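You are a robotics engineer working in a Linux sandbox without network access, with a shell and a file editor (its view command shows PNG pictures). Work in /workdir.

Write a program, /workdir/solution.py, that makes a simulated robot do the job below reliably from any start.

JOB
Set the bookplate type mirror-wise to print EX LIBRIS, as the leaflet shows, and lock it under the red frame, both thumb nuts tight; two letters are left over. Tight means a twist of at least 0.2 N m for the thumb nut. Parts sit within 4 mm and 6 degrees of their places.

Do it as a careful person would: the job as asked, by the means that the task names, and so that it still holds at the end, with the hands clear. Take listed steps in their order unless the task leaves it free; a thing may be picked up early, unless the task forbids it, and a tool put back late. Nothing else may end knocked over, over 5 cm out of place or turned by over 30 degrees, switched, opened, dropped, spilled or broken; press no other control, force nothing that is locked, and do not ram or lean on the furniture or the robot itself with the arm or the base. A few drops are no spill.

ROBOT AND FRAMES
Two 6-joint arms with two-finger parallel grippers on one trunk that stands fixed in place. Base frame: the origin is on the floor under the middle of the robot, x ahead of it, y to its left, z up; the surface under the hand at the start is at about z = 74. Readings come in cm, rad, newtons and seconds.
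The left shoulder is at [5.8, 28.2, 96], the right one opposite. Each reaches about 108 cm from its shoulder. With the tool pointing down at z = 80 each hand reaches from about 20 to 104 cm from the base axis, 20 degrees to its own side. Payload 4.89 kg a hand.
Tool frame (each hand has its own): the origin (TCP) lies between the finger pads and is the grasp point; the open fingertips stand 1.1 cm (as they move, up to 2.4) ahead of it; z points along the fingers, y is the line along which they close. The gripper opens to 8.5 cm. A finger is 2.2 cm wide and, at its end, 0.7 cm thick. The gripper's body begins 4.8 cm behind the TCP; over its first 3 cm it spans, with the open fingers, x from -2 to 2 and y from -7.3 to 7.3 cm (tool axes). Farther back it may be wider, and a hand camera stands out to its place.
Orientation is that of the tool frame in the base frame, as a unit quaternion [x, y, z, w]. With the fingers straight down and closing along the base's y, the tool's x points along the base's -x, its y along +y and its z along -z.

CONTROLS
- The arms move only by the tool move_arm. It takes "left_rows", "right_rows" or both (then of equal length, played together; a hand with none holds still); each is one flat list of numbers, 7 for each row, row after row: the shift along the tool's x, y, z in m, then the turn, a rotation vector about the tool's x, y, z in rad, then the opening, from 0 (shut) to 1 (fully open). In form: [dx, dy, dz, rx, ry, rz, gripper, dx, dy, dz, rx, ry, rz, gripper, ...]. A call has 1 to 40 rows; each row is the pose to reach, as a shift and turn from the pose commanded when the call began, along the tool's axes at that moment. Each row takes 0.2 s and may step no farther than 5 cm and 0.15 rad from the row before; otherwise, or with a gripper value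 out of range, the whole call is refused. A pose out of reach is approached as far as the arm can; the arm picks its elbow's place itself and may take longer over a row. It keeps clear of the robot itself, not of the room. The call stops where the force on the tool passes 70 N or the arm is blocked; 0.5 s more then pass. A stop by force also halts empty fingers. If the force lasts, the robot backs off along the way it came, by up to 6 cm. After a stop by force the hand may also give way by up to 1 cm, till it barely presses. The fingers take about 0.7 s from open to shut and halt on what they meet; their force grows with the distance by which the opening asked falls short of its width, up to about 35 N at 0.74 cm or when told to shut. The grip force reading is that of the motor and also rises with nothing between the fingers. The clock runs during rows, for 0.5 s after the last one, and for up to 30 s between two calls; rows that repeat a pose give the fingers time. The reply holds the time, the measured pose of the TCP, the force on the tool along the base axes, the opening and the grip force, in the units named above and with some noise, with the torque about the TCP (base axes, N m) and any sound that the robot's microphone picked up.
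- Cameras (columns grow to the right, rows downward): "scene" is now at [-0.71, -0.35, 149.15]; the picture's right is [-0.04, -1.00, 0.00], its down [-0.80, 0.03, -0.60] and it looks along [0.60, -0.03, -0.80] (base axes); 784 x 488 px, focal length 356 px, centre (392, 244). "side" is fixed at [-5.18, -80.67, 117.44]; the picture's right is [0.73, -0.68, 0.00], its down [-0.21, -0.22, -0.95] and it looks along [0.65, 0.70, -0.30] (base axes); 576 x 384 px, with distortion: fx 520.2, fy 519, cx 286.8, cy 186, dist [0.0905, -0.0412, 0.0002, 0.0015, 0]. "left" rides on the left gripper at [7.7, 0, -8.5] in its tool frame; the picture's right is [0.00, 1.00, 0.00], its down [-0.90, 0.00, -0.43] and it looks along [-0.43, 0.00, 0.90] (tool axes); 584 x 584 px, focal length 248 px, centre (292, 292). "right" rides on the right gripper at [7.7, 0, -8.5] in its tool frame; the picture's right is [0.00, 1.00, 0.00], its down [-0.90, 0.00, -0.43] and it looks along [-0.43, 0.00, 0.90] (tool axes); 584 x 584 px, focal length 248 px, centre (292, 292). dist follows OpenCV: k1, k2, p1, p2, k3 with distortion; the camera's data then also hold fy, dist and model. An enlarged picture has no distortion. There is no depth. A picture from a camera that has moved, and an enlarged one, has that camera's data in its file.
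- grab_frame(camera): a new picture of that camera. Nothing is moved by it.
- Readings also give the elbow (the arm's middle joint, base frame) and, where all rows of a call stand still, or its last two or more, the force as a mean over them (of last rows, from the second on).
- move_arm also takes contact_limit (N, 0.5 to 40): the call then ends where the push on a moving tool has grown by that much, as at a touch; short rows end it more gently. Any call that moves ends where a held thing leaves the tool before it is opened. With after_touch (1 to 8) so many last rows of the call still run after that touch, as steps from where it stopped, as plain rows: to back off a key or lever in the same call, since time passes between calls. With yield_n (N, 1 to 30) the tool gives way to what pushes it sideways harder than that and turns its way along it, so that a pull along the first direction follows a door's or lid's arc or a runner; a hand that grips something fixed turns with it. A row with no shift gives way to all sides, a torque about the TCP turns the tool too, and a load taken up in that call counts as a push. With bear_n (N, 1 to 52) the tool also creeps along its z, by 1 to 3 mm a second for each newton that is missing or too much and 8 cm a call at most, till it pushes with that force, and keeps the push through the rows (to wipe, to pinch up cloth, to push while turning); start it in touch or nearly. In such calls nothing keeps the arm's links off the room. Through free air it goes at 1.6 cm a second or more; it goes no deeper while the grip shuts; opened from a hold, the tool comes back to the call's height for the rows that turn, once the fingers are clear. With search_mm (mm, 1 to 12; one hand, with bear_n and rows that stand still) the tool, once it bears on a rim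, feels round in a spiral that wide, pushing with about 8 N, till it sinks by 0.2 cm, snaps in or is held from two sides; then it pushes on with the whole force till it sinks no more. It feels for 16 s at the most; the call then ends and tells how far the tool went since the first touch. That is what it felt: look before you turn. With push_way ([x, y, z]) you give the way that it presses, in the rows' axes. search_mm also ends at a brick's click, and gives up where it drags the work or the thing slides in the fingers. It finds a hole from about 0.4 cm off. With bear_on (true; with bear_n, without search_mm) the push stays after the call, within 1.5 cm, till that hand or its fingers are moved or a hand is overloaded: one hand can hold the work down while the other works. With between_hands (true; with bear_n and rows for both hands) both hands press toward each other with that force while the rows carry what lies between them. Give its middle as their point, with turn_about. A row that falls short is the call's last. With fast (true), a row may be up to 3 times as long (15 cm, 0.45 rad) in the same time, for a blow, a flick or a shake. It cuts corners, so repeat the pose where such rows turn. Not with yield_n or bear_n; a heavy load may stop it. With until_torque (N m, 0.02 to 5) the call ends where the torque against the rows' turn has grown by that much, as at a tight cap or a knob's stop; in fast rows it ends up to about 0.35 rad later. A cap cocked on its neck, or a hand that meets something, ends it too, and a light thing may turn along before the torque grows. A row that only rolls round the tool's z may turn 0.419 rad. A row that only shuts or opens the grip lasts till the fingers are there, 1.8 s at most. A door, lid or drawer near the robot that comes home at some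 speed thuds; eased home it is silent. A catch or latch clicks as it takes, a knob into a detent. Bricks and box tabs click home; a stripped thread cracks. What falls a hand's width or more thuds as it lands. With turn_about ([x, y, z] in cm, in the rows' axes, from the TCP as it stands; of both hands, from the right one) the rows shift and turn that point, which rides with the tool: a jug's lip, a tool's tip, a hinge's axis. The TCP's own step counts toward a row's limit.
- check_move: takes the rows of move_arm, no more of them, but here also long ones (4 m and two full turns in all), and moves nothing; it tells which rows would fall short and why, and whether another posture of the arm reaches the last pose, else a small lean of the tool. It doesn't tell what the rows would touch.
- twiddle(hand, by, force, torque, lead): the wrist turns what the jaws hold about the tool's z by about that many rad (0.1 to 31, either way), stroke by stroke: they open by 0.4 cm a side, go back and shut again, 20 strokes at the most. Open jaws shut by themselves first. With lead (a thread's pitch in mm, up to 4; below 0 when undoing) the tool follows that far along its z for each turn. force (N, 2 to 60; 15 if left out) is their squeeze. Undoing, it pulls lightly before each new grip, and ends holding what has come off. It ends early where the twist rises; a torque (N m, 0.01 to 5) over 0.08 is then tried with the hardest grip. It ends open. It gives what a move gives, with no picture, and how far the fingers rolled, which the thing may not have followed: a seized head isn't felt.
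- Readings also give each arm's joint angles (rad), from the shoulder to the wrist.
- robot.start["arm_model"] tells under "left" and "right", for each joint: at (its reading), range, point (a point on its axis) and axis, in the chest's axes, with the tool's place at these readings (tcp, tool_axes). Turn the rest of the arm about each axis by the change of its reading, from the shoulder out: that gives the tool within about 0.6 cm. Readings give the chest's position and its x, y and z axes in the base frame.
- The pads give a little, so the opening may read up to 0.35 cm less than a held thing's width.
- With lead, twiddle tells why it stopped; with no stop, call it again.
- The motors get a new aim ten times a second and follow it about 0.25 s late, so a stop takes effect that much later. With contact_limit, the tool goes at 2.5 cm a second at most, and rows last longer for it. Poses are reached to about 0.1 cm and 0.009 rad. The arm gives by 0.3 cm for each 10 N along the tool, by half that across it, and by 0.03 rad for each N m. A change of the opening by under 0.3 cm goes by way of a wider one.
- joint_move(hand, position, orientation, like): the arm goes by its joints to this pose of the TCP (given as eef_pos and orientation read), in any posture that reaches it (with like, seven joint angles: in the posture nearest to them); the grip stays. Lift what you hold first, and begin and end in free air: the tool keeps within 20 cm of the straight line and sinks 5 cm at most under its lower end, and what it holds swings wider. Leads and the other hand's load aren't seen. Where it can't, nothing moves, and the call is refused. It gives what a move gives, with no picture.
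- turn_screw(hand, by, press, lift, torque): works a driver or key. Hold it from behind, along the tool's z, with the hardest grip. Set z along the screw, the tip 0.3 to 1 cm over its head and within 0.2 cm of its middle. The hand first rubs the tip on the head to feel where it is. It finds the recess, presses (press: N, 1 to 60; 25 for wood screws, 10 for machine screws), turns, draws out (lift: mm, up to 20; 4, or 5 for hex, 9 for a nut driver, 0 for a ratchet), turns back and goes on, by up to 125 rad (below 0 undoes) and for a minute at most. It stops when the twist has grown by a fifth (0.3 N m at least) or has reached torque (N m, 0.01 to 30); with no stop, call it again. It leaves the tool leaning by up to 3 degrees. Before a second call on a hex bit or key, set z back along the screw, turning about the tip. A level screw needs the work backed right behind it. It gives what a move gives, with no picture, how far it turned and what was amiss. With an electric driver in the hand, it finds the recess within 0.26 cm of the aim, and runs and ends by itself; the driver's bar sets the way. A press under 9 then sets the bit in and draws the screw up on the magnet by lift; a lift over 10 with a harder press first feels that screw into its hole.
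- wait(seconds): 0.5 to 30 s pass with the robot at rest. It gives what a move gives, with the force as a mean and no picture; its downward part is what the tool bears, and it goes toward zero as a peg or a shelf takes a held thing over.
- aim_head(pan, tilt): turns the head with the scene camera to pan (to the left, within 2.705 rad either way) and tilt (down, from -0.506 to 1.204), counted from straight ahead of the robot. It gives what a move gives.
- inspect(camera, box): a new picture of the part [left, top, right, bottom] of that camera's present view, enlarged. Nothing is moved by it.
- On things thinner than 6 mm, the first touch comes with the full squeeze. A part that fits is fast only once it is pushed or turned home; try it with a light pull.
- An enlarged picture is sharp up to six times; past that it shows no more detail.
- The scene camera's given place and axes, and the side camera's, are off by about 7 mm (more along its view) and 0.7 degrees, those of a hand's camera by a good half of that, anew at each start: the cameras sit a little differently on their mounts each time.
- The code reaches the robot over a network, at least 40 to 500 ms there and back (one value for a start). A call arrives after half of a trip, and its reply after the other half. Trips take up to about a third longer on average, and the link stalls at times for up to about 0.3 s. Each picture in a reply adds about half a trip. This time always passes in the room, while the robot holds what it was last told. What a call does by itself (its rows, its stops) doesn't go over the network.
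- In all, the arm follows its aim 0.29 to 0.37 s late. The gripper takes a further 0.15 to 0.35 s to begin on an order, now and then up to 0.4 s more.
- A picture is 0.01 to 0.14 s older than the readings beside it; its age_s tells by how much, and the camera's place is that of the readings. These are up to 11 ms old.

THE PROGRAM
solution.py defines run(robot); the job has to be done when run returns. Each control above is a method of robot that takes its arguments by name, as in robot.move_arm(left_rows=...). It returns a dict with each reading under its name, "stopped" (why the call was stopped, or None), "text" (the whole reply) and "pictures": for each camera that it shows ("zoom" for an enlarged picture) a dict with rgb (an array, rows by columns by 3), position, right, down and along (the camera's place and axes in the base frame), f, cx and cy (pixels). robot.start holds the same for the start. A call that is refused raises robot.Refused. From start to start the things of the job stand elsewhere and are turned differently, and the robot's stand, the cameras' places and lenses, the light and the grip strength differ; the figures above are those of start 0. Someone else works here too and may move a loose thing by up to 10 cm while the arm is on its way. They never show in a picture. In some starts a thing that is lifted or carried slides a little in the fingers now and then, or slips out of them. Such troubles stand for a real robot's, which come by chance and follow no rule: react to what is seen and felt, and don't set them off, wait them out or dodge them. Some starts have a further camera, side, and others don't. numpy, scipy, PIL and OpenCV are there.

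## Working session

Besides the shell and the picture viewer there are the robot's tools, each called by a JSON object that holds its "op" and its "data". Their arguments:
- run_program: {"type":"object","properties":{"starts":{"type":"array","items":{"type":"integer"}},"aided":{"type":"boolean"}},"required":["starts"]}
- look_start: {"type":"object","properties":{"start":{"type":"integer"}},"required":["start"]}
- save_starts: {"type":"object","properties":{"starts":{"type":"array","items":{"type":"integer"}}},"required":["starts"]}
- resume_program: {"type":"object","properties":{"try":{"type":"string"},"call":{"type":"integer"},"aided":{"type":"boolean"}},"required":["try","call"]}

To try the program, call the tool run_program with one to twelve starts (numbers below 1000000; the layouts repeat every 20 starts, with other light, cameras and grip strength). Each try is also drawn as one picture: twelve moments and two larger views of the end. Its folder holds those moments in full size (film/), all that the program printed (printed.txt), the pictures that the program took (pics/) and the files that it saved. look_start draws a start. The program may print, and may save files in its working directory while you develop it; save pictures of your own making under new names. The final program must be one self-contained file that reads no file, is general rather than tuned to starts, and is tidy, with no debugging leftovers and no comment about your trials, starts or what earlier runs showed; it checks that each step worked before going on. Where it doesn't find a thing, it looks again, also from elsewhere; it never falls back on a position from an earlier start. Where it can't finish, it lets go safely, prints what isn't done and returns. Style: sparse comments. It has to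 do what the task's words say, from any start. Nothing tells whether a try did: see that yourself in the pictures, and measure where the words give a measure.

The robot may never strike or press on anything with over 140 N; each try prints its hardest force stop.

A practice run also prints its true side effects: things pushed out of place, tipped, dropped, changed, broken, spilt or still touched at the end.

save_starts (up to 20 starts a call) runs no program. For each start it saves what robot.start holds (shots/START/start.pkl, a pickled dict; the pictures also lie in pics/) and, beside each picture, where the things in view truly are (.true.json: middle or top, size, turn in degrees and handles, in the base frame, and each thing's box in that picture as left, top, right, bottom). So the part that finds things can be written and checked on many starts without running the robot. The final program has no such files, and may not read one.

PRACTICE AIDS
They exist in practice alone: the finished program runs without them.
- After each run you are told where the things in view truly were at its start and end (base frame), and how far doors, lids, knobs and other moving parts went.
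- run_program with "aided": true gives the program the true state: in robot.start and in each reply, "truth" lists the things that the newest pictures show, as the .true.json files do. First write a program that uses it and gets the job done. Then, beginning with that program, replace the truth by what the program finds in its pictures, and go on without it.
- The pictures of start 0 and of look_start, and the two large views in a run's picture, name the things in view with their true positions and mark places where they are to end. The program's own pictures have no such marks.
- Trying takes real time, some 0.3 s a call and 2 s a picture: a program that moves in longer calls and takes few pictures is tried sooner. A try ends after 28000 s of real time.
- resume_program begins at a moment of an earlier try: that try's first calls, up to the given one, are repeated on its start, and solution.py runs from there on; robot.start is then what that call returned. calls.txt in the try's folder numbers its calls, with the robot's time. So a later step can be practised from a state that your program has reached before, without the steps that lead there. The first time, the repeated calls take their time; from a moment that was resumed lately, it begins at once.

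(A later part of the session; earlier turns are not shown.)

```bash
cd /workdir; cat dev/src/1_model.py
```

```text
"""Sets the bookplate type mirror-wise, lays the red frame over it and tightens both thumb nuts.

Lengths are in cm, angles in rad, poses are 4 x 4 matrices in the base frame. Things are found by
fitting drawn models of them to the pictures; each hand camera is first calibrated on the type bed.
"""
import collections
import contextlib
import copy
import functools
import itertools

import cv2
import numpy as np
from scipy.optimize import linear_sum_assignment
from scipy.spatial.transform import Rotation

inv, norm, PI = np.linalg.inv, np.linalg.norm, np.pi

TABLE = 74.0
LINE = "EX*LIBRIS"
SPARE = "FP"
WIDTH = {"E": 1.7, "X": 2.1, "*": 1.5, "L": 1.6, "I": 1.2, "B": 1.9, "R": 2.0, "S": 1.8, "F": 1.4, "P": 2.2}
SYMMETRIC = "X*IS"

# Measures of the bed: heights above the table, distances from its middle.
CHANNEL_FLOOR, BED_TOP, BOSS_TOP, FRAME_TOP, THREAD_START, STUD_TOP = 1.4, 2.1, 3.3, 3.9, 4.57, 5.1
CHANNEL_END, STUD = 7.56, 9.9
BATTEN_TOP = 2.0


class Trouble(Exception):
    """A step did not work; it may be tried again."""


# ---------------------------------------------------------------- geometry

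def pose(position=(0, 0, 0), turn=(0, 0, 0)):
    T = np.eye(4)
    T[:3, :3] = cv2.Rodrigues(np.array(turn, float))[0]
    T[:3, 3] = position
    return T


def spin(angle):
    return pose(turn=(0, 0, angle))


def shifted(T, offset):
    return pose(offset) @ T


def carry(T, points):
    return np.asarray(points, float) @ T[:3, :3].T + T[:3, 3]


def turn_of(T):
    return Rotation.from_matrix(T[:3, :3]).as_rotvec()


def heading(T):
    return np.arctan2(T[1, 0], T[0, 0])


def wrap(angle):
    return (angle + PI) % (2 * PI) - PI


def unit(vector):
    return vector / max(norm(vector), 1e-9)


def swing(a, b):
    """The shortest turn that takes direction a to direction b."""
    axis = np.cross(a, b)
    return unit(axis) * np.arctan2(norm(axis), np.dot(a, b))


def apart(A, B):
    """Distance and angle between two poses."""
    return norm(A[:3, 3] - B[:3, 3]), np.arccos(np.clip(((A[:3, :3] * B[:3, :3]).sum() - 1) / 2, -1, 1))


def blend(A, B, share):
    return shifted(A @ pose(turn=share * turn_of(inv(A) @ B)), share * (B[:3, 3] - A[:3, 3]))


def box(x0, x1, y0, y1, z0, z1):
    low, high = np.array([x0, y0, z0], float), np.array([x1, y1, z1], float)
    return pose((low + high) / 2), (high - low) / 2


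UP = np.array([0.0, 0.0, 1.0])
DOWN = pose(turn=(0, PI, 0))
ON_SIDE, ON_END = pose(turn=(0, PI / 2, 0)), pose(turn=(PI / 2, 0, 0))


# ---------------------------------------------------------------- models

WOOD, INK, BRASS, RED, BROWN, STEEL, PAPER, IGNORED = range(1, 9)


def rectangle(x, y):
    return np.array([(x, y), (-x, y), (-x, -y), (x, -y)], float)


def circle(radius, x=0.0, sides=14):
    a = np.arange(sides) * 2 * PI / sides
    return np.c_[x + radius * np.cos(a), radius * np.sin(a)]


def bowl(stem, left, top, bottom):
    a = np.linspace(0, PI, 9)
    arc = np.c_[0.1 + (left - 0.1) * np.sin(a), (top + bottom) / 2 + (top - bottom) / 2 * np.cos(a)]
    return [(stem, top), *arc, (stem, bottom)]


def glyph(letter):
    """The outline rings of a mirrored letter, from the middle lines of its strokes."""
    if letter == "*":
        half = np.array([(0.6, 0), (0.13, 0.16), (0, 0.88), (-0.13, 0.16)])
        return [np.r_[half, -half]]
    h, edge = 0.73, WIDTH[letter] / 2 - 0.2
    stem = [(edge - 0.15, 0.88), (edge - 0.15, -0.88)]
    curve = np.array([(-0.6, 0.43), (-0.35, 0.65), (0, h), (0.35, 0.65), (0.52, 0.5), (0.55, 0.35), (0.47, 0.19),
                      (0.28, 0.06)])
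    strokes = {
        "E": [stem, [(edge, h), (-edge, h)], [(edge, 0), (-0.45, 0)], [(edge, -h), (-edge, -h)]],
        "F": [stem, [(edge, h), (-edge, h)], [(edge, 0), (-0.36, 0)]],
        "L": [stem, [(edge, -h), (-edge, -h)]],
        "I": [[(0, h), (0, -h)], [(0.3, h), (-0.3, h)], [(0.3, -h), (-0.3, -h)]],
        "X": [[(0.73, 0.83), (-0.73, -0.83)], [(-0.73, 0.83), (0.73, -0.83)]],
        "B": [stem, bowl(edge, -0.61, h, 0), bowl(edge, -0.61, 0, -h)],
        "R": [stem, bowl(edge, -0.65, h, -0.03), [(0.07, -0.07), (-0.61, -0.79)]],
        "P": [stem, bowl(edge, -0.75, h, -0.12)],
        "S": [np.r_[curve, -curve[::-1]]],
    }[letter]
    canvas = np.zeros((177, 241), np.uint8)
    for stroke in strokes:
        points = np.array(stroke) * 100 + (120, 88)
            side = (b - a)[::-1] * (1, -1) * 15 / norm(b - a)
            cv2.fillConvexPoly(canvas, np.int32(np.round([a + side, b + side, b - side, a - side])), 1)
        for x, y in points[1:-1]:
            cv2.circle(canvas, (round(x), round(y)), 15, 1, -1)
    rings = cv2.findContours(canvas, cv2.RETR_LIST, cv2.CHAIN_APPROX_NONE)[0]
    return [(cv2.approxPolyDP(ring, 1.8, True)[::-1, 0] - (120, 88)) / 100 for ring in rings]


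class Shape:
    """Prisms stacked along z, each (rings, bottom, top, colour), with the solid to the left of each ring."""

    def __init__(self, prisms, boxes=None, spacing=0.2, rim=(13, 0.5), edgeless=IGNORED):
        self.prisms, self.rim = prisms, rim
        self.colours = [c for c in dict.fromkeys(p[3] for p in prisms) if c != IGNORED]
        self.corners = np.array([(x, y, z) for rings, z0, z1, _ in prisms for x, y in rings[0] for z in (z0, z1)])
        low, high = self.corners.min(0), self.corners.max(0)
        self.middle, self.radius = (low + high) / 2, norm(high - low) / 2
        self.boxes = boxes or [(pose(self.middle), (high - low) / 2)]
        edges = []
        for rings, z0, z1, colour in prisms:
            for ring in rings if colour != edgeless else []:
                sides = np.roll(ring, -1, 0) - ring
                out = np.c_[sides[:, 1], -sides[:, 0], 0 * sides[:, 0]] / norm(sides, axis=1)[:, None]
                for i, (corner, side) in enumerate(zip(ring, sides)):
                    for start, step, face in (((*corner, z0), (*side, 0), -UP), ((*corner, z1), (*side, 0), UP),
                                              ((*corner, z0), (0, 0, z1 - z0), out[i - 1])):
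                        count = int(norm(step) / spacing + 0.4)
                        edges += [(*(start + np.array(step) * (k + 0.5) / count), *(step / norm(step)), *out[i], *face,
                                   colour) for k in range(count)]
        self.points, self.tangents, self.face_a, self.face_b, colour = np.split(np.array(edges), [3, 6, 9, 12], 1)
        self.edge_colour = colour[:, 0].astype(int)


def block_shape(letter):
    """Rounded edges make a block look slightly smaller than it is."""
    w, e = WIDTH[letter] / 2, 0.025
    return Shape([([rectangle(w - e, 1.3 - e)], e, 1.9, WOOD), ([rectangle(w - e, 1.05 - e)], 1.9, 2.7, WOOD),
                  (glyph(letter), 2.7, 2.9, INK)], [box(-w, w, -1.3, 1.3, 0, 2.9)])


def face_shape(letter):
    """What shows of a block in the line."""
    return Shape([([rectangle(WIDTH[letter] / 2, 1.0)], 2.69, 2.7, WOOD), (glyph(letter), 2.7, 2.9, INK)],
                 spacing=0.12, rim=(1, 0), edgeless=WOOD)


LEAN = pose(turn=(PI / 2 - 0.47, 0, 0))
FRAME_RINGS = [rectangle(11.4, 2.5), rectangle(7.65, 1.1)[::-1], circle(0.37, STUD)[::-1], circle(0.37, -STUD)[::-1]]
BED_PRISMS = [([rectangle(11.6, 3.5)], 0.28, BED_TOP, STEEL), ([rectangle(9, 1)], 0, 0.28, IGNORED),
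              ([rectangle(CHANNEL_END, 1.5)], BED_TOP, BED_TOP + 0.01, IGNORED),
              *(([circle(0.95, x)], BED_TOP, BOSS_TOP, IGNORED) for x in (STUD, -STUD)),
              *(([circle(0.4, x)], BOSS_TOP, STUD_TOP, IGNORED) for x in (STUD, -STUD))]
BED_BOXES = [box(-11.6, 11.6, -3.5, 3.5, 0, BED_TOP),
             *(box(x - r, x + r, -r, r, 0, top) for x in (STUD, -STUD) for r, top in ((0.9, BOSS_TOP), (0.3, STUD_TOP)))]

# The forme is the bed with the frame on it.
SHAPES = {letter: block_shape(letter) for letter in WIDTH}
SHAPES.update(
    {"face " + letter: face_shape(letter) for letter in LINE},
    nut=Shape([([circle(0.8)], 0, 0.5, BRASS), ([circle(1.39)], 0.5, 1.5, BRASS),
               ([circle(0.33)], -0.01, 0, INK), ([circle(0.33)], 1.5, 1.51, INK)], spacing=0.15),
    frame=Shape([(FRAME_RINGS, 0, FRAME_TOP - BOSS_TOP, RED)], spacing=0.3),
    bed=Shape(BED_PRISMS, BED_BOXES, spacing=0.35, rim=(31, 1.0)),
    forme=Shape(BED_PRISMS + [(FRAME_RINGS, BOSS_TOP, FRAME_TOP, RED), ([rectangle(7.6, 1.1)], FRAME_TOP, 4.3, IGNORED)],
                BED_BOXES + [box(-11.4, 11.4, -2.5, 2.5, BOSS_TOP, FRAME_TOP)], spacing=0.3, rim=(31, 1.0)),
    board=Shape([([rectangle(14, 6.5)], 0, 0.8, BROWN)],
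                [box(-14, 14, -6.5, 6.5, 0, 0.8)]
                + [box(-13, 13, y - 0.2, y + 0.2, 0, 1.1) for y in (-5.25, -1.75, 1.75, 5.25)], spacing=0.4),
    rest=Shape([([rectangle(12, 7)], 0, 0.8, BROWN)],
               [box(-12, 12, -7, 7, 0, 0.8)] + [box(x - 0.5, x + 0.5, -0.8, 6.8, 0, BATTEN_TOP) for x in (-4.7, 4.7)],
               spacing=0.4),
    leaflet=Shape([([rectangle(21, 14.85) + (0, 14.85)], -0.3, 0, PAPER)], [box(-21, 21, 0, 29.7, -12, 0)], spacing=0.6),
)


class Thing:
    def __init__(self, kind, T):
        self.kind, self.T = kind, T
        self.score, self.quality, self.scores = 0.0, 0.0, {}

    @property
    def shape(self):
        return SHAPES[self.kind]

    @property
    def centre(self):
        return carry(self.T, self.shape.middle)

    @property
    def bottom(self):
        return carry(self.T, self.shape.corners)[:, 2].min()

    @property
    def tilt(self):
        return np.arccos(np.clip(self.T[2, 2], -1, 1))


def resting(kind, turn, place, level):
    """A thing turned by the given pose, with its middle over the place and its lowest point on the level."""
    thing = Thing(kind, turn.copy())
    thing.T[:3, 3] += np.r_[place[:2] - thing.centre[:2], level - thing.bottom]
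    return thing
```

```bash
cd /workdir; cat dev/src/2_vision.py
```

```text
# ---------------------------------------------------------------- vision

class Camera:
    def __init__(self):
        self.fix, self.white, self.calibrated = np.eye(4), None, False


def lens(picture):
    return np.array([[picture["f"], 0, picture["cx"] - 0.5], [0, picture["f"], picture["cy"] - 0.5], [0, 0, 1]])


def mount_of(picture):
    turn = Rotation.from_matrix(np.array([picture[axis] for axis in ("right", "down", "along")]).T)
    return pose(picture["position"], turn.as_rotvec())


def patch(strength, grey, least):
    """Positive where a hue is strong for the brightness, out to where its strength has fallen to half."""
    excess = (strength / (grey + 0.02) - least) / 0.05
    core = cv2.morphologyEx((excess > 0).astype(np.uint8), cv2.MORPH_OPEN, np.ones((2, 2)))
    peak = cv2.dilate(strength * core, np.ones((5, 5)))
    return np.where(peak > 0, np.maximum(excess, (strength - peak / 2) / (0.2 * peak + 1e-6)), -1)


def colour_evidence(light):
    """For each colour a map that is positive where the picture shows it and negative where not."""
    def all_of(*terms):
        return np.clip(np.minimum.reduce(terms), -1, 1).astype(np.float32)

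    r, g, b = cv2.split(cv2.GaussianBlur(light, (0, 0), 0.6))
    grey = (r + g + b) / 3
    paleness = cv2.GaussianBlur(2 * g - r - b + 0.037 * grey, (0, 0), 1.0) / (grey + 0.02) / 0.015
    warm = patch(r - b, grey, 0.3)
    stroke = (0.62 - grey / (cv2.morphologyEx(grey, cv2.MORPH_CLOSE, np.ones((9, 9))) + 1e-3)) / 0.1
    ink = np.maximum.reduce([stroke, (0.2 - grey) / 0.04, np.minimum(-warm, (0.45 - grey) / 0.08)])
    brass = all_of(patch(2 * g - r - b, grey, 0.14))
    red = all_of(patch(r + b - 2 * g, grey, 0.27), (r - b - 0.05) / 0.02)
    plain = -cv2.dilate(np.maximum(brass, red), np.ones((5, 5)))
    return {WOOD: all_of(warm, paleness, plain, -ink),
            INK: all_of(ink),
            BRASS: all_of(brass, -ink),
            RED: red,
            BROWN: all_of(warm, -paleness, plain),
            STEEL: (0.72 - grey) / 0.2 - 2 * np.clip(warm + 1, 0, 2),
            PAPER: 6 * (cv2.morphologyEx(grey, cv2.MORPH_CLOSE, np.ones((5, 5))) - 1)}


class View:
    """A picture, scaled so that the table is 1, with its camera. Pixels that are not `seen` count for nothing."""

    def __init__(self, camera, mount, K, light, seen, turn=np.eye(4)):
        self.camera, self.mount, self.K, self.light, self.seen, self.turn = camera, mount, K, light, seen, turn
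        self.evidence = colour_evidence(light)

    @property
    def T(self):
        return self.mount @ self.camera.fix @ self.turn

    def project(self, points, T=np.eye(4)):
        local = carry(inv(self.T) @ T, points) @ self.K.T
        return local[..., :2] / np.maximum(local[..., 2:], 0.5)

    def scale(self, point):
        return self.K[0, 0] / max(carry(inv(self.T), point)[2], 0.5)

    def ground(self, pixel, level):
        T = self.T
        ray = T[:3, :3] @ inv(self.K) @ np.r_[pixel, 1]
        return T[:3, 3] + ray * (level - T[2, 3]) / min(ray[2], -1e-3)

    def shows(self, points):
        return sample(self.seen, self.project(points)[None])[0] > 0.9

    def warped(self, K, R, size, shrink):
        H, window = K @ R.T @ inv(self.K), (int(shrink) // 2 * 2 + 1,) * 2
        light, seen = (cv2.warpPerspective(cv2.blur(image, window), H, size) for image in (self.light, self.seen))
        turn = self.turn.copy()
        turn[:3, :3] = turn[:3, :3] @ R
        return View(self.camera, self.mount, K, light, seen, turn)

    def cut(self, point, radius, scale):
        """The square round a point, at no more than so many pixels a cm."""
        scale, sight = min(scale, self.scale(point)), carry(inv(self.T), point)
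        f, half = scale * norm(sight), int(scale * radius)
        K = np.array([[f, 0, half], [0, f, half], [0, 0, 1]])
        return self.warped(K, pose(turn=swing(UP, sight))[:3, :3], (2 * half, 2 * half), self.scale(point) / scale)

    def without(self, things, sparing=None):
        """The view with these things blanked out, but for where the spared thing stands before them."""
        labels = np.zeros(self.seen.shape, np.uint8)
        for thing in sorted(things + [sparing] * bool(sparing), key=lambda t: -norm(t.centre - self.T[:3, 3])):
            layer = np.zeros_like(labels) if thing is sparing else labels
            draw(thing, self, layer)
            if thing is sparing:
                labels[layer > 0] = 0
        view = copy.copy(self)
        view.seen = self.seen * (cv2.dilate(labels, np.ones((3, 3))) == 0)
        return view


def overhead(eye, area, level, scale):
    """Lens, turn and picture size for a camera at the eye that looks straight down on a level area."""
    (x0, x1, y0, y1), (x, y, z) = area, eye[:3, 3]
    f = scale * (z - level)
    K = np.array([[f, 0, scale * (y1 - y)], [0, f, scale * (x1 - x)], [0, 0, 1]])
    return K, eye[:3, :3].T @ [[0, -1, 0], [-1, 0, 0], [0, 0, -1]], (int(scale * (y1 - y0)), int(scale * (x1 - x0)))


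def sample(image, pixels):
    return cv2.remap(image, pixels.astype(np.float32), None, cv2.INTER_LINEAR)


def view_of(camera, picture, mount=None):
    rgb = picture["rgb"]
    return View(camera, mount_of(picture) if mount is None else mount, lens(picture),
                np.float32(rgb / camera.white), np.ones(rgb.shape[:2], np.float32))


def table_colour(rgb):
    pixels = cv2.resize(rgb, None, fx=0.25, fy=0.25, interpolation=cv2.INTER_AREA).reshape(-1, 3).astype(float)
    pixels = pixels[np.ptp(pixels, axis=1) < 0.25 * pixels.max(1)]
    return np.median(pixels[pixels.sum(1) > 0.75 * np.percentile(pixels.sum(1), 85)], axis=0)


WORK_AREA = (24, 102, -62, 70)


def table_map(camera, pictures, scale):
    """Scene pictures joined into the one that the same camera would take looking straight down."""
    mount = mount_of(pictures[0])
    turn = np.eye(4)
    K, turn[:3, :3], size = overhead(mount, WORK_AREA, TABLE, scale)
    rgb, seen = np.zeros((*size[::-1], 3), np.uint8), np.zeros(size[::-1], np.float32)
    for picture in pictures:
        H = K @ turn[:3, :3].T @ inv(lens(picture))
        inside = cv2.warpPerspective(np.ones(picture["rgb"].shape[:2], np.float32), H, size) > 0.999
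        rgb[inside] = cv2.warpPerspective(picture["rgb"], H, size, flags=cv2.INTER_CUBIC,
                                          borderMode=cv2.BORDER_REPLICATE)[inside]
        seen[inside] = 1
    if camera.white is None:
        camera.white = table_colour(rgb)
    return View(camera, mount, K, np.float32(rgb / camera.white), seen, turn)


def draw(thing, view, labels, origin=(0, 0), zoom=1):
    to_camera = inv(view.T) @ thing.T
    P = view.K @ to_camera[:3]
    eye = -to_camera[:3, 2] @ to_camera[:3, 3]

    def pixels(ring, z):
        u = ring @ P[:, :2].T + (z * P[:, 2] + P[:, 3])
        return ((u[:, :2] / np.maximum(u[:, 2:], 0.5) - origin + 0.5) * 16 * zoom - 8).astype(np.int32)

    for rings, z0, z1, colour in sorted(thing.shape.prisms, key=lambda p: -max(p[1] - eye, eye - p[2])):
        ends = [(pixels(ring, z0), pixels(ring, z1)) for ring in rings]
        if colour in (INK, RED):
            for t in np.linspace(0, 1, min(np.abs(ends[0][0] - ends[0][1]).max() // 40 + 2, 10)):
                cv2.fillPoly(labels, [np.int32(a + t * (b - a)) for a, b in ends], colour, shift=4)
        else:
            cv2.fillConvexPoly(labels, cv2.convexHull(np.concatenate(ends[0])), colour, shift=4)


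def portrait(thing, view, zoom=1, rim=5):
    """The thing's colours as the view would show them, and the pixel of the portrait's corner."""
    corners = np.clip(view.project(thing.shape.corners, thing.T), -20, np.add(view.seen.shape[::-1], 20))
    origin = np.floor(corners.min(0)).astype(int) - rim
    labels = np.zeros(zoom * (np.ceil(corners.max(0)).astype(int) + rim + 1 - origin)[::-1], np.uint8)
    draw(thing, view, labels, origin, zoom)
    return labels, origin


def pattern(thing, view):
    """Weights for the thing's colours: positive on it, negative in a rim round it."""
    labels, origin = portrait(thing, view, zoom=3)
    weights = [np.float32(labels == colour) for colour in thing.shape.colours]
    width, weight = thing.shape.rim
    weights[0] -= weight * ((cv2.dilate(labels, np.ones((width, width))) > 0) & (labels == 0))
    return np.dstack([cv2.resize(w, None, fx=1 / 3, fy=1 / 3, interpolation=cv2.INTER_AREA) for w in weights]), origin


def agreement(thing, view):
    """The area in cm2 by which the view bears the thing out, and the most that it could be."""
    weights, origin = pattern(thing, view)
    grid = np.dstack(np.meshgrid(*[o + np.arange(n) for o, n in zip(origin, weights.shape[1::-1])]))
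    weights *= sample(view.seen, grid)[..., None] / view.scale(thing.centre) ** 2
    evidence = np.dstack([sample(view.evidence[colour], grid) for colour in thing.shape.colours])
    return np.array([(weights * np.clip(evidence, -1, 1)).sum(), np.abs(weights).sum()])


def slide(guesses, view, reach):
    """Moves each guess to the place within reach that matches best; returns the guesses, best first."""
    margin = int(reach * view.scale(guesses[0].centre)) + 1
    border = margin + 30
    evidence = np.dstack([view.evidence[colour] * view.seen for colour in guesses[0].shape.colours])
    evidence = np.pad(np.clip(evidence, -1, 1), ((border, border), (border, border), (0, 0)))
    for guess in guesses:
        weights, (x, y) = pattern(guess, view)
        x, y = x + border - margin, y + border - margin
        part = evidence[y:y + weights.shape[0] + 2 * margin, x:x + weights.shape[1] + 2 * margin]
        _, guess.score, _, step = cv2.minMaxLoc(cv2.matchTemplate(part, weights, cv2.TM_CCORR))
        centre = guess.centre
        guess.T = shifted(guess.T, view.ground(view.project(centre) + step - margin, centre[2]) - centre)
    return sorted(guesses, key=lambda guess: -guess.score)


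def edge_marks(thing, view, span):
    """Points of the thing's outlines, their normals in the picture and where the picture has the edge."""
    shape = thing.shape
    sight = carry(inv(thing.T), view.T[:3, 3]) - shape.points
    keep = (sight * shape.face_a).sum(1) * (sight * shape.face_b).sum(1) < 0
    points, colour = shape.points[keep], shape.edge_colour[keep]
    at = view.project(points, thing.T)
    along = view.project(points + 0.01 * shape.tangents[keep], thing.T) - at
    out = view.project(points + 0.01 * (shape.face_a + shape.face_b)[keep], thing.T) - at
    normal = along[:, ::-1] * (1, -1) / (norm(along, axis=1)[:, None] + 1e-9)
    normal *= np.sign((normal * out).sum(1))[:, None]

    labels, origin = portrait(thing, view)
    probes = (at - origin)[:, None] + normal[:, None] * np.array([-1.2, 2.2])[:, None]
    inside, outside = cv2.remap(labels, probes.astype(np.float32), None, cv2.INTER_NEAREST).T
    step = max(span * view.scale(thing.centre) / 6, 0.6)
    line = at[:, None] + normal[:, None] * (step * np.arange(-8, 9))[:, None]
    profile = np.zeros(line.shape[:2], np.float32)
    for c in shape.colours:
        profile += sample(view.evidence[c], line) * ((inside == c) * 1.0 - (outside == c))[:, None]
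    drop = profile[:, :-4] + 2 * profile[:, 1:-3] - 2 * profile[:, 3:-1] - profile[:, 4:]
    peak = (drop * (1 - (np.arange(-6, 7) / 10) ** 2)).argmax(1)
    before, top, after = (drop[np.arange(len(at)), np.clip(peak + k, 0, 12)] for k in (-1, 0, 1))
    offset = step * (peak - 6 + np.clip(0.5 * (after - before) / (np.abs(2 * top - before - after) + 1e-6), -1, 1))
    expected = (inside == colour) & (outside != colour) & (outside != IGNORED)
    expected &= sample(view.seen, line[:, 4:-4]).min(1) > 0.9
    found = expected & (top > 0.6) & (peak > 0) & (peak < 12)
    return points[found], normal[found], (at + normal * offset[:, None])[found], normal[expected].T @ normal[expected]


def flat(thing, height=1e-3):
    """The freedom of a thing that rests on one of its faces: it may shift, and turn about the vertical."""
    upright = np.abs(thing.T[2, :3]) > 0.7
    return np.r_[np.where(upright, height, 2), np.where(upright, 0.5, 1e-5)]


FREE = np.array([1, 1, 1, 0.3, 0.3, 0.3])
FIXED = np.full(6, 1e-5)
MOUNT_PLAY = np.array([0.7, 0.7, 0.7, 0.012, 0.012, 0.012])


def fit(things, freedom, views, spans, camera=None):
    """Moves the things, and the camera on its mount if one is given, till their outlines lie on the edges seen.

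    With a camera, one more unknown is by how many pixels blur makes things swell.
    Returns for each thing and view the share of the outline that was found, in the direction worst off.
    """
    stiffness = 1 / np.concatenate([*freedom, [0.5 if camera else 1e-5], MOUNT_PLAY if camera else FIXED]) ** 2
    moved = np.zeros(len(stiffness))
    if camera:
        moved[-6:] = np.r_[camera.fix[:3, 3], turn_of(camera.fix)]
    for span in spans:
        marks = [(k, view, *edge_marks(thing, view, span)) for k, thing in enumerate(things) for view in views]
        for _ in range(2):
            H, gradient, shares = np.diag(stiffness), -stiffness * moved, []
            for k, view, points, normal, found, expected in marks:
                T, eye = things[k].T, view.T
                world = carry(T, points)
                depth = carry(inv(eye), world)[:, 2]
                at = view.project(world)
                miss = (((found - at) * normal).sum(1) - moved[-7]) * depth / view.K[0, 0]
                pull = np.c_[normal, -((at - view.K[:2, 2]) * normal).sum(1) / view.K[0, 0]] @ eye[:3, :3].T
                J = np.zeros((len(points), len(moved)))
                J[:, -7] = depth / view.K[0, 0]
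                for column, frame, sign in ((6 * k, T, 1), (len(moved) - 6, view.mount @ view.camera.fix, -1)):
                    J[:, column:column + 3] = sign * pull @ frame[:3, :3]
                    J[:, column + 3:column + 6] = sign * np.cross(world - frame[:3, 3], pull) @ frame[:3, :3]
                noise = np.maximum(span / 5, 0.5 * depth / view.K[0, 0])
                weight = 1 / (noise ** 2 + miss ** 2) / 4
                H += (J.T * weight) @ J
                gradient += J.T @ (weight * miss)
                good = normal[np.abs(miss) < 0.06 + depth / view.K[0, 0]]
                shares.append(np.linalg.eigvals(np.linalg.solve(expected + np.eye(2), good.T @ good)).real.min())
            change = np.linalg.solve(H, gradient)
            moved += change
            for thing, twist in zip(things, change[:-7].reshape(-1, 6)):
                thing.T = thing.T @ pose(twist[:3], twist[3:])
            if camera:
                camera.fix = camera.fix @ pose(change[-6:-3], change[-3:])
    return np.reshape(shares, (len(things), len(views)))


def find_flat(kind, view, level=TABLE):
    """The best match for a long flat thing anywhere on the table, or None."""
    middle, reach = np.array([63, 4, TABLE]), 60
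    coarse = view.warped(*overhead(view.T, (-13, 139, -72, 80), TABLE, 2.5), view.scale(middle) / 2.5)
    thing = slide([resting(kind, spin(-a), middle, level) for a in np.arange(0, PI, PI / 36)], coarse, reach)[0]
    fit([thing], [flat(thing)], [view], (2, 1.2, 0.6, 0.4))
    return thing if judged(thing, [view]).quality > 0.45 else None


def refitted(thing, view):
    trial = Thing(thing.kind, thing.T)
    fit([trial], [flat(trial, 0.02)], [view], (0.7, 0.4, 0.25))
    return judged(trial, [view])


def follow(thing, kind, view):
    """A long flat thing as it is known if the view bears that out, else as the view shows it; or None."""
    found, trial = find_flat(kind, view), thing and refitted(thing, view)
    return thing if trial and trial.quality > 0.35 and (not found or trial.score > 0.9 * found.score) else found


def find_front_edge(view):
    """The x at which the bare table begins."""
    points = np.array([[(x, y, TABLE) for y in range(-20, 21)] for x in np.arange(WORK_AREA[0] + 1, 60, 0.5)])
    bare = (sample(view.light, view.project(points)).min(2) > 0.7).mean(1) > 0.7
    return points[np.argmax(bare[:-1] & bare[1:]), 0, 0]


def find_leaflet(view):
    """The leaflet is the bright card that leans back behind the work, roughly facing the robot."""
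    t = np.linspace(-0.95, 0.95, 14)
    rim = np.r_[np.c_[t * 21, 0 * t], np.c_[t * 21, 0 * t + 29.7], np.c_[0 * t + 21, 14.85 * (1 + t)],
                np.c_[0 * t - 21, 14.85 * (1 + t)]]
    out = np.repeat([(0, -1), (0, 1), (1, 0), (-1, 0)], len(t), axis=0)
    probes = np.c_[np.r_[rim - 0.8 * out, rim + 0.8 * out], np.zeros(2 * len(rim))]
    places = np.array([(x, y, TABLE) for x in np.arange(55, 105, 1.2) for y in np.arange(-40, 40, 0.8)])
    best = 0.1, None
    for angle in np.radians(np.arange(-114, -65, 4)):
        turn = spin(angle) @ LEAN
        inside, outside = np.split(sample(view.evidence[PAPER], view.project(places[:, None] + carry(turn, probes))), 2, 1)
        scores = np.clip(inside - outside, -0.6, 0.6).mean(1)
        if scores.max() > best[0]:
            best = scores.max(), Thing("leaflet", shifted(turn, places[scores.argmax()]))
    return best[1]


def guesses_at(colour, place, level, stance):
    turns = [spin(a) for a in np.arange(0, 2 * PI, PI / 10)]
    leans = [pose(turn=0.35 * turn[:3, 0]) for turn in turns[::5]]
    if colour == BRASS:
        faces = {"standing": [turns[0], DOWN], "lying": [turn @ ON_SIDE for turn in turns],
                 "leaning": [lean @ face for lean in leans for face in (turns[0], DOWN)]}[stance]
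        return [resting("nut", face, place, level) for face in faces]
    if stance == "lying":
        faces = [turn @ face for face in (ON_SIDE, ON_END) for turn in turns] + [turn @ DOWN for turn in turns[:10]]
        return [resting(letter, face, place, level) for letter in "IEX" for face in faces]
    return [resting(letter, turn @ lean, place, level) for letter in WIDTH
            for turn in turns[:10 if letter in SYMMETRIC else 20]
            for lean in (leans if stance == "leaning" else turns[:1])]


def lookalikes(thing, level):
    """The other blocks that could lie just so."""
    floor = level if abs(thing.T[2, 0]) > 0.99 else thing.bottom
    return [resting(letter, thing.T @ spin(a), thing.centre, floor) for letter in WIDTH
            for a in (0, PI)[:1 if letter in SYMMETRIC else 2] if thing.kind != "nut"]


def recognise(colour, place, level, views, former=None):
    """The block or nut that best explains the views round a place, with a score for each kind."""
    coarse = views[0].cut(place, 4.5, 12)
    fine = [view.cut(place, 4.5, 24) for view in views]
    height = 0.3 if len(views) > 1 else 0.02

    def settled(guess, spans=(0.6, 0.35, 0.2)):
        fit([guess], [flat(guess, height)], fine, spans)
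        return judged(guess, fine)

    def loosened(guess):
        guess = Thing(guess.kind, guess.T)
        fit([guess], [FREE * np.repeat([2 * height + 0.25, 1], 3)], fine, (0.6, 0.6, 0.45, 0.3, 0.2))
        return judged(guess, fine)

    def merit(guess):
        """A thing more likely rests on a face than not, and it neither floats nor is sunk."""
        flatness = np.abs(guess.T[2, :3]).max()
        floor = level if flatness > 0.99 else np.clip(guess.bottom, TABLE, level)
        return guess.score - 0.3 * (flatness < 0.99999) - 2.5 * np.clip(abs(guess.bottom - floor) - 0.2, 0, 0.5)

    def leader():
        return max(tried, key=merit)

    tried = [loosened(former)] if former else []
    for stance, good_enough in (("standing", 0.87), ("lying", 0.8), ("leaning", 0)):
        tried += [settled(guess) for guess in slide(guesses_at(colour, place, level, stance), coarse, 1.4)[:6]]
        if leader().quality > good_enough > 0.85:
            break
        tried += [loosened(guess) for guess in sorted(tried[-6:], key=lambda guess: -guess.score)[:3]]
        if leader().quality > good_enough:
            break
    tried += [settled(guess, (0.45, 0.2)) for guess in lookalikes(leader(), level)]
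    tried += [loosened(leader())]
    best = leader()
    best.scores = {guess.kind: merit(guess) - merit(best) for guess in sorted(tried, key=merit)}
    return best


def frame_pose(frame, views):
    """The pose that best explains close views of the frame, which may lean on something."""
    tried, parts = [], [view.cut(frame.centre, 18, 12) for view in views]
    for lean in ((0, 0), (0.4, 0), (-0.4, 0), (0, 0.17), (0, -0.17), (0.8, 0), (-0.8, 0)):
        guess = Thing("frame", frame.T @ pose(turn=(*lean, 0)))
        slide([guess], views[-1].cut(frame.centre, 18, 6), 5 if len(views) == 1 else 0)
        fit([guess], [FREE * (1, 1, 1, 0.2, 0.2, 1)], views, (2, 1.5, 1, 0.6, 0.3, 0.15))
        tried.append((judged(guess, parts).quality - 0.05 * any(lean), guess.T))
        if guess.quality > 0.9:
            break
    return max(tried, key=lambda trial: trial[0])[1]


def judged(thing, views):
    support, most = np.mean([agreement(thing, view) for view in views], axis=0)
    thing.score, thing.quality = support, support / max(most, 1.0)
    return thing


def looks_wrong(block, view):
    """Whether the view has a good sight of a place in the line and does not show that block there."""
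    face = Thing("face " + block.kind, block.T)
    if not view.shows(carry(face.T, face.shape.corners)).all() or unit(view.T[:3, 3] - face.centre)[2] < 0.7:
        return False
    part = view.cut(face.centre, 2.2, 24)
    fit([face], [0.3 * flat(face)], [part], (0.45, 0.3, 0.15))
    return judged(face, [part]).quality < 0.45 or np.greater(apart(face.T, block.T), (0.33, 0.15)).any()


def blobs(view, colour):
    """The pixels at which the view shows patches of a colour that are of the size of a block or nut."""
    mask = (view.evidence[colour] > 0.2) & (view.seen > 0.9)
    mask = cv2.morphologyEx(mask.astype(np.uint8), cv2.MORPH_OPEN, np.ones((3, 3)))
    if colour == WOOD:
        mask |= cv2.morphologyEx(mask, cv2.MORPH_CLOSE, np.ones((7, 7))) & (view.evidence[INK] > -0.5)
    count, labels, stats, middles = cv2.connectedComponentsWithStats(mask)
    found = []
    for k in sorted(range(1, count), key=lambda k: -stats[k, cv2.CC_STAT_AREA]):
        area = stats[k, cv2.CC_STAT_AREA] / view.scale(view.ground(middles[k], TABLE + 1.5)) ** 2
        if 1.5 < area < 50:
            pixels = np.argwhere(labels == k)[:, ::-1].astype(np.float32)
            parts = min(int(area / 15) + 1, 4)
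            found += list(cv2.kmeans(pixels, parts, None, (3, 20, 0.1), 2, cv2.KMEANS_PP_CENTERS)[2])
    return found
```

```bash
cd /workdir; cat dev/src/9_dev.py; ls runs | tail -15; ls runs/016_start85
```

```text
# ---- dev only
import pickle as _pickle, time as _time, traceback as _tb
np.set_printoptions(suppress=True, precision=2, linewidth=200)
_LOG = open("dev.txt", "w"); _REC = []; _ST = {"t": 0, "depth": 0, "job": None, "truth": None, "pic": 0}
def note(*a):
    _LOG.write("%4.0f %s%s\n" % (_ST["t"], " " * _ST["depth"], " ".join(str(x) for x in a))); _LOG.flush()
def _d(x):
    if isinstance(x, Thing): return "%s@%s tilt%.0f yaw%.1f q%.2f" % (x.kind, x.centre, np.degrees(x.tilt), np.degrees(heading(x.T)), x.quality)
    if isinstance(x, Arm): return x.name[0]
    if isinstance(x, np.ndarray) and x.shape == (4, 4): return "T%s" % x[:3, 3]
    if isinstance(x, (float, np.floating)): return "%.2f" % x
    if isinstance(x, (bool, np.bool_, int, str)): return str(x)
    return ""
class _Proxy:
    def __init__(s, r): s._r = r; s.start = r.start; s.Refused = r.Refused; s.n = 0
    def __getattr__(s, name):
        def call(**k):
            s.n += 1
            try: r = getattr(s._r, name)(**k)
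            except s.Refused as e: note("REFUSED", name, e); raise
            _ST["t"] = r.get("t", _ST["t"]); _ST["last"] = r; _ST["n"] = s.n
            if r.get("truth"): _ST["truth"] = r["truth"]
            rec = {x: r[x] for x in r if x not in ("pictures",)}
            rec["pictures"] = {c: {**p, "rgb": cv2.imencode(".png", p["rgb"])[1]} for c, p in (r.get("pictures") or {}).items()}
            _REC.append((name, k, rec))
            if name == "twiddle" or "search_mm" in k: note(name, r["stopped"], r.get("fingers rolled"), [r[h + "_eef_pos"] for h in ("right",)], r["right_joint angles"][-1], r["text"][-250:].replace("\n", "|") if "search_mm" in k else "")
            elif r.get("stopped") and "contact_limit" not in k: note("STOP", name, r["stopped"])
            return r
        return call
def _trace(cls, name, after=None, before=False):
    f = getattr(cls, name)
    def g(self, *a, **k):
        if before: note(">", name, "#%d" % _ST.get("n", 0), *[_d(x) for x in a])
        _ST["depth"] += 1
        try: r = f(self, *a, **k)
        except Trouble as e:
            if name == "step": note("TROUBLE", e)
            raise
        finally: _ST["depth"] -= 1
        if after: after(self, r, *a)
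        return r
    setattr(cls, name, g)
def _err(t):
    T = [x for x in _ST["truth"] or [] if any(w in x["name"] for w in (("bed",) if t.kind in ("bed", "forme") else ("locking",) if t.kind == "frame" else ("block", "nut")))]
    if not T: return ""
    x = min(T, key=lambda x: norm(np.array(x["centre"]) - t.centre))
    return "| true %s err%s tilt%s yaw%s" % (x["name"].replace("letter ", "")[:6], t.centre - x["centre"], x["tilt"], x["yaw"])
_trace(Job, "step")
_trace(Arm, "rock", lambda s, r, way: note("rock", s.T[:3, 3], _ST["last"][s.name + "_force"]))
for _n in ("survey", "search", "set_block", "lay_frame", "start_nut", "tighten_nut", "clear_bed", "put_aside", "pick"): _trace(Job, _n, before=True)
_trace(Job, "survey", lambda s, r: note("found", " ".join("%s(%d,%d,%d|%.2f)" % (t.kind, *t.centre[:2], np.degrees(t.tilt), t.quality) for t in [s.bed, s.frame, s.board, s.rest, *s.loose] if t), "front", s.front, "back %.1f" % s.back))
_trace(Job, "calibrate", lambda s, r, arm: note("cal", arm.name, arm.camera.fix[:3, 3], turn_of(arm.camera.fix) * 57.3, _d(s.bed), _err(s.bed)))
_trace(Job, "examine", lambda s, r, arm, t, v: note("exam%d" % len(v), "#%d" % _ST["n"], "%.2f" % r, _d(t), _err(t)))
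def _hold(s, r, arm):
    D = inv(_ST["hold"]) @ arm.hold; note("hold", "#%d" % _ST["n"], D[:3, 3], turn_of(D) * 57.3, "w", arm.width, "q%.2f" % arm.load.quality, _err(arm.load))
_trace(Job, "regard_load", _hold)
_f = Job.regard_load
def _rl(s, arm, **k): _ST["hold"] = arm.hold; return _f(s, arm, **k)
Job.regard_load = _rl
_judged = judged
def judged(thing, views):
    r = _judged(thing, views); job = _ST["job"]
    if _ST.get("chk") is not None and thing.kind.startswith("face"):
        D = min((inv(job.slot(k).T) @ thing.T for k in range(job.set_count)), key=lambda D: norm(D[:3, 3]))
        _ST["chk"].append("%s%+.2f%+.2f%+.0f|%.2f" % (thing.kind[-1], D[0, 3], D[1, 3], heading(D) * 57.3, r.quality))
    elif _ST.get("chk") is not None:
        D = inv(job.bed.T) @ thing.T; _ST["chk"].append("%s%s%s|%.2f" % (thing.kind, D[:3, 3], turn_of(D) * 57.3, r.quality))
    return r
def _checked(name):
    f = getattr(Job, name)
    def g(s, *a):
        _ST["chk"] = []
        try: return f(s, *a)
        finally: note(name, "#%d" % _ST["n"], *_ST["chk"]); _ST["chk"] = None
    setattr(Job, name, g)
_checked("check_bed"); _checked("check_line")
_trace(Job, "tighten_nut", lambda s, r: note("nuts", s.nut_heights))
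_trace(Arm, "feel", lambda s, r, goal, force, *a: note("feel%d" % force, "short %.2f" % r, (s.T - goal)[:3, 3], "F", _ST["last"][s.name + "_force"], "stop" if _ST["last"]["stopped"] else ""))
_trace(Arm, "align", lambda s, r, goal: note("align", (s.T - goal)[:3, 3], "%.2f" % (57.3 * apart(s.T, goal)[1])))
_init = Job.__init__
def _i(s, r): _init(s, r); _ST["job"] = s
Job.__init__ = _i
_run = run
def run(robot):
    t0 = _time.time()
    try: _run(_Proxy(robot))
    except Exception: note(_tb.format_exc()); print(_tb.format_exc()[-600:])
    finally:
        _pickle.dump(({k: v for k, v in robot.start.items()}, _REC), open("rec.pkl", "wb")); print("t", _ST["t"], "real", round(_time.time() - t0))
013_start76
014_start76
015_start76
016_start80
016_start82
016_start85
016_start86
016_start87
016_start88
016_start91
016_start93
016_start96
016_start97
016_start98
016_start99
calls.txt
dev.txt
film
film.png
pics
printed.txt
rec.pkl
solution.py
```

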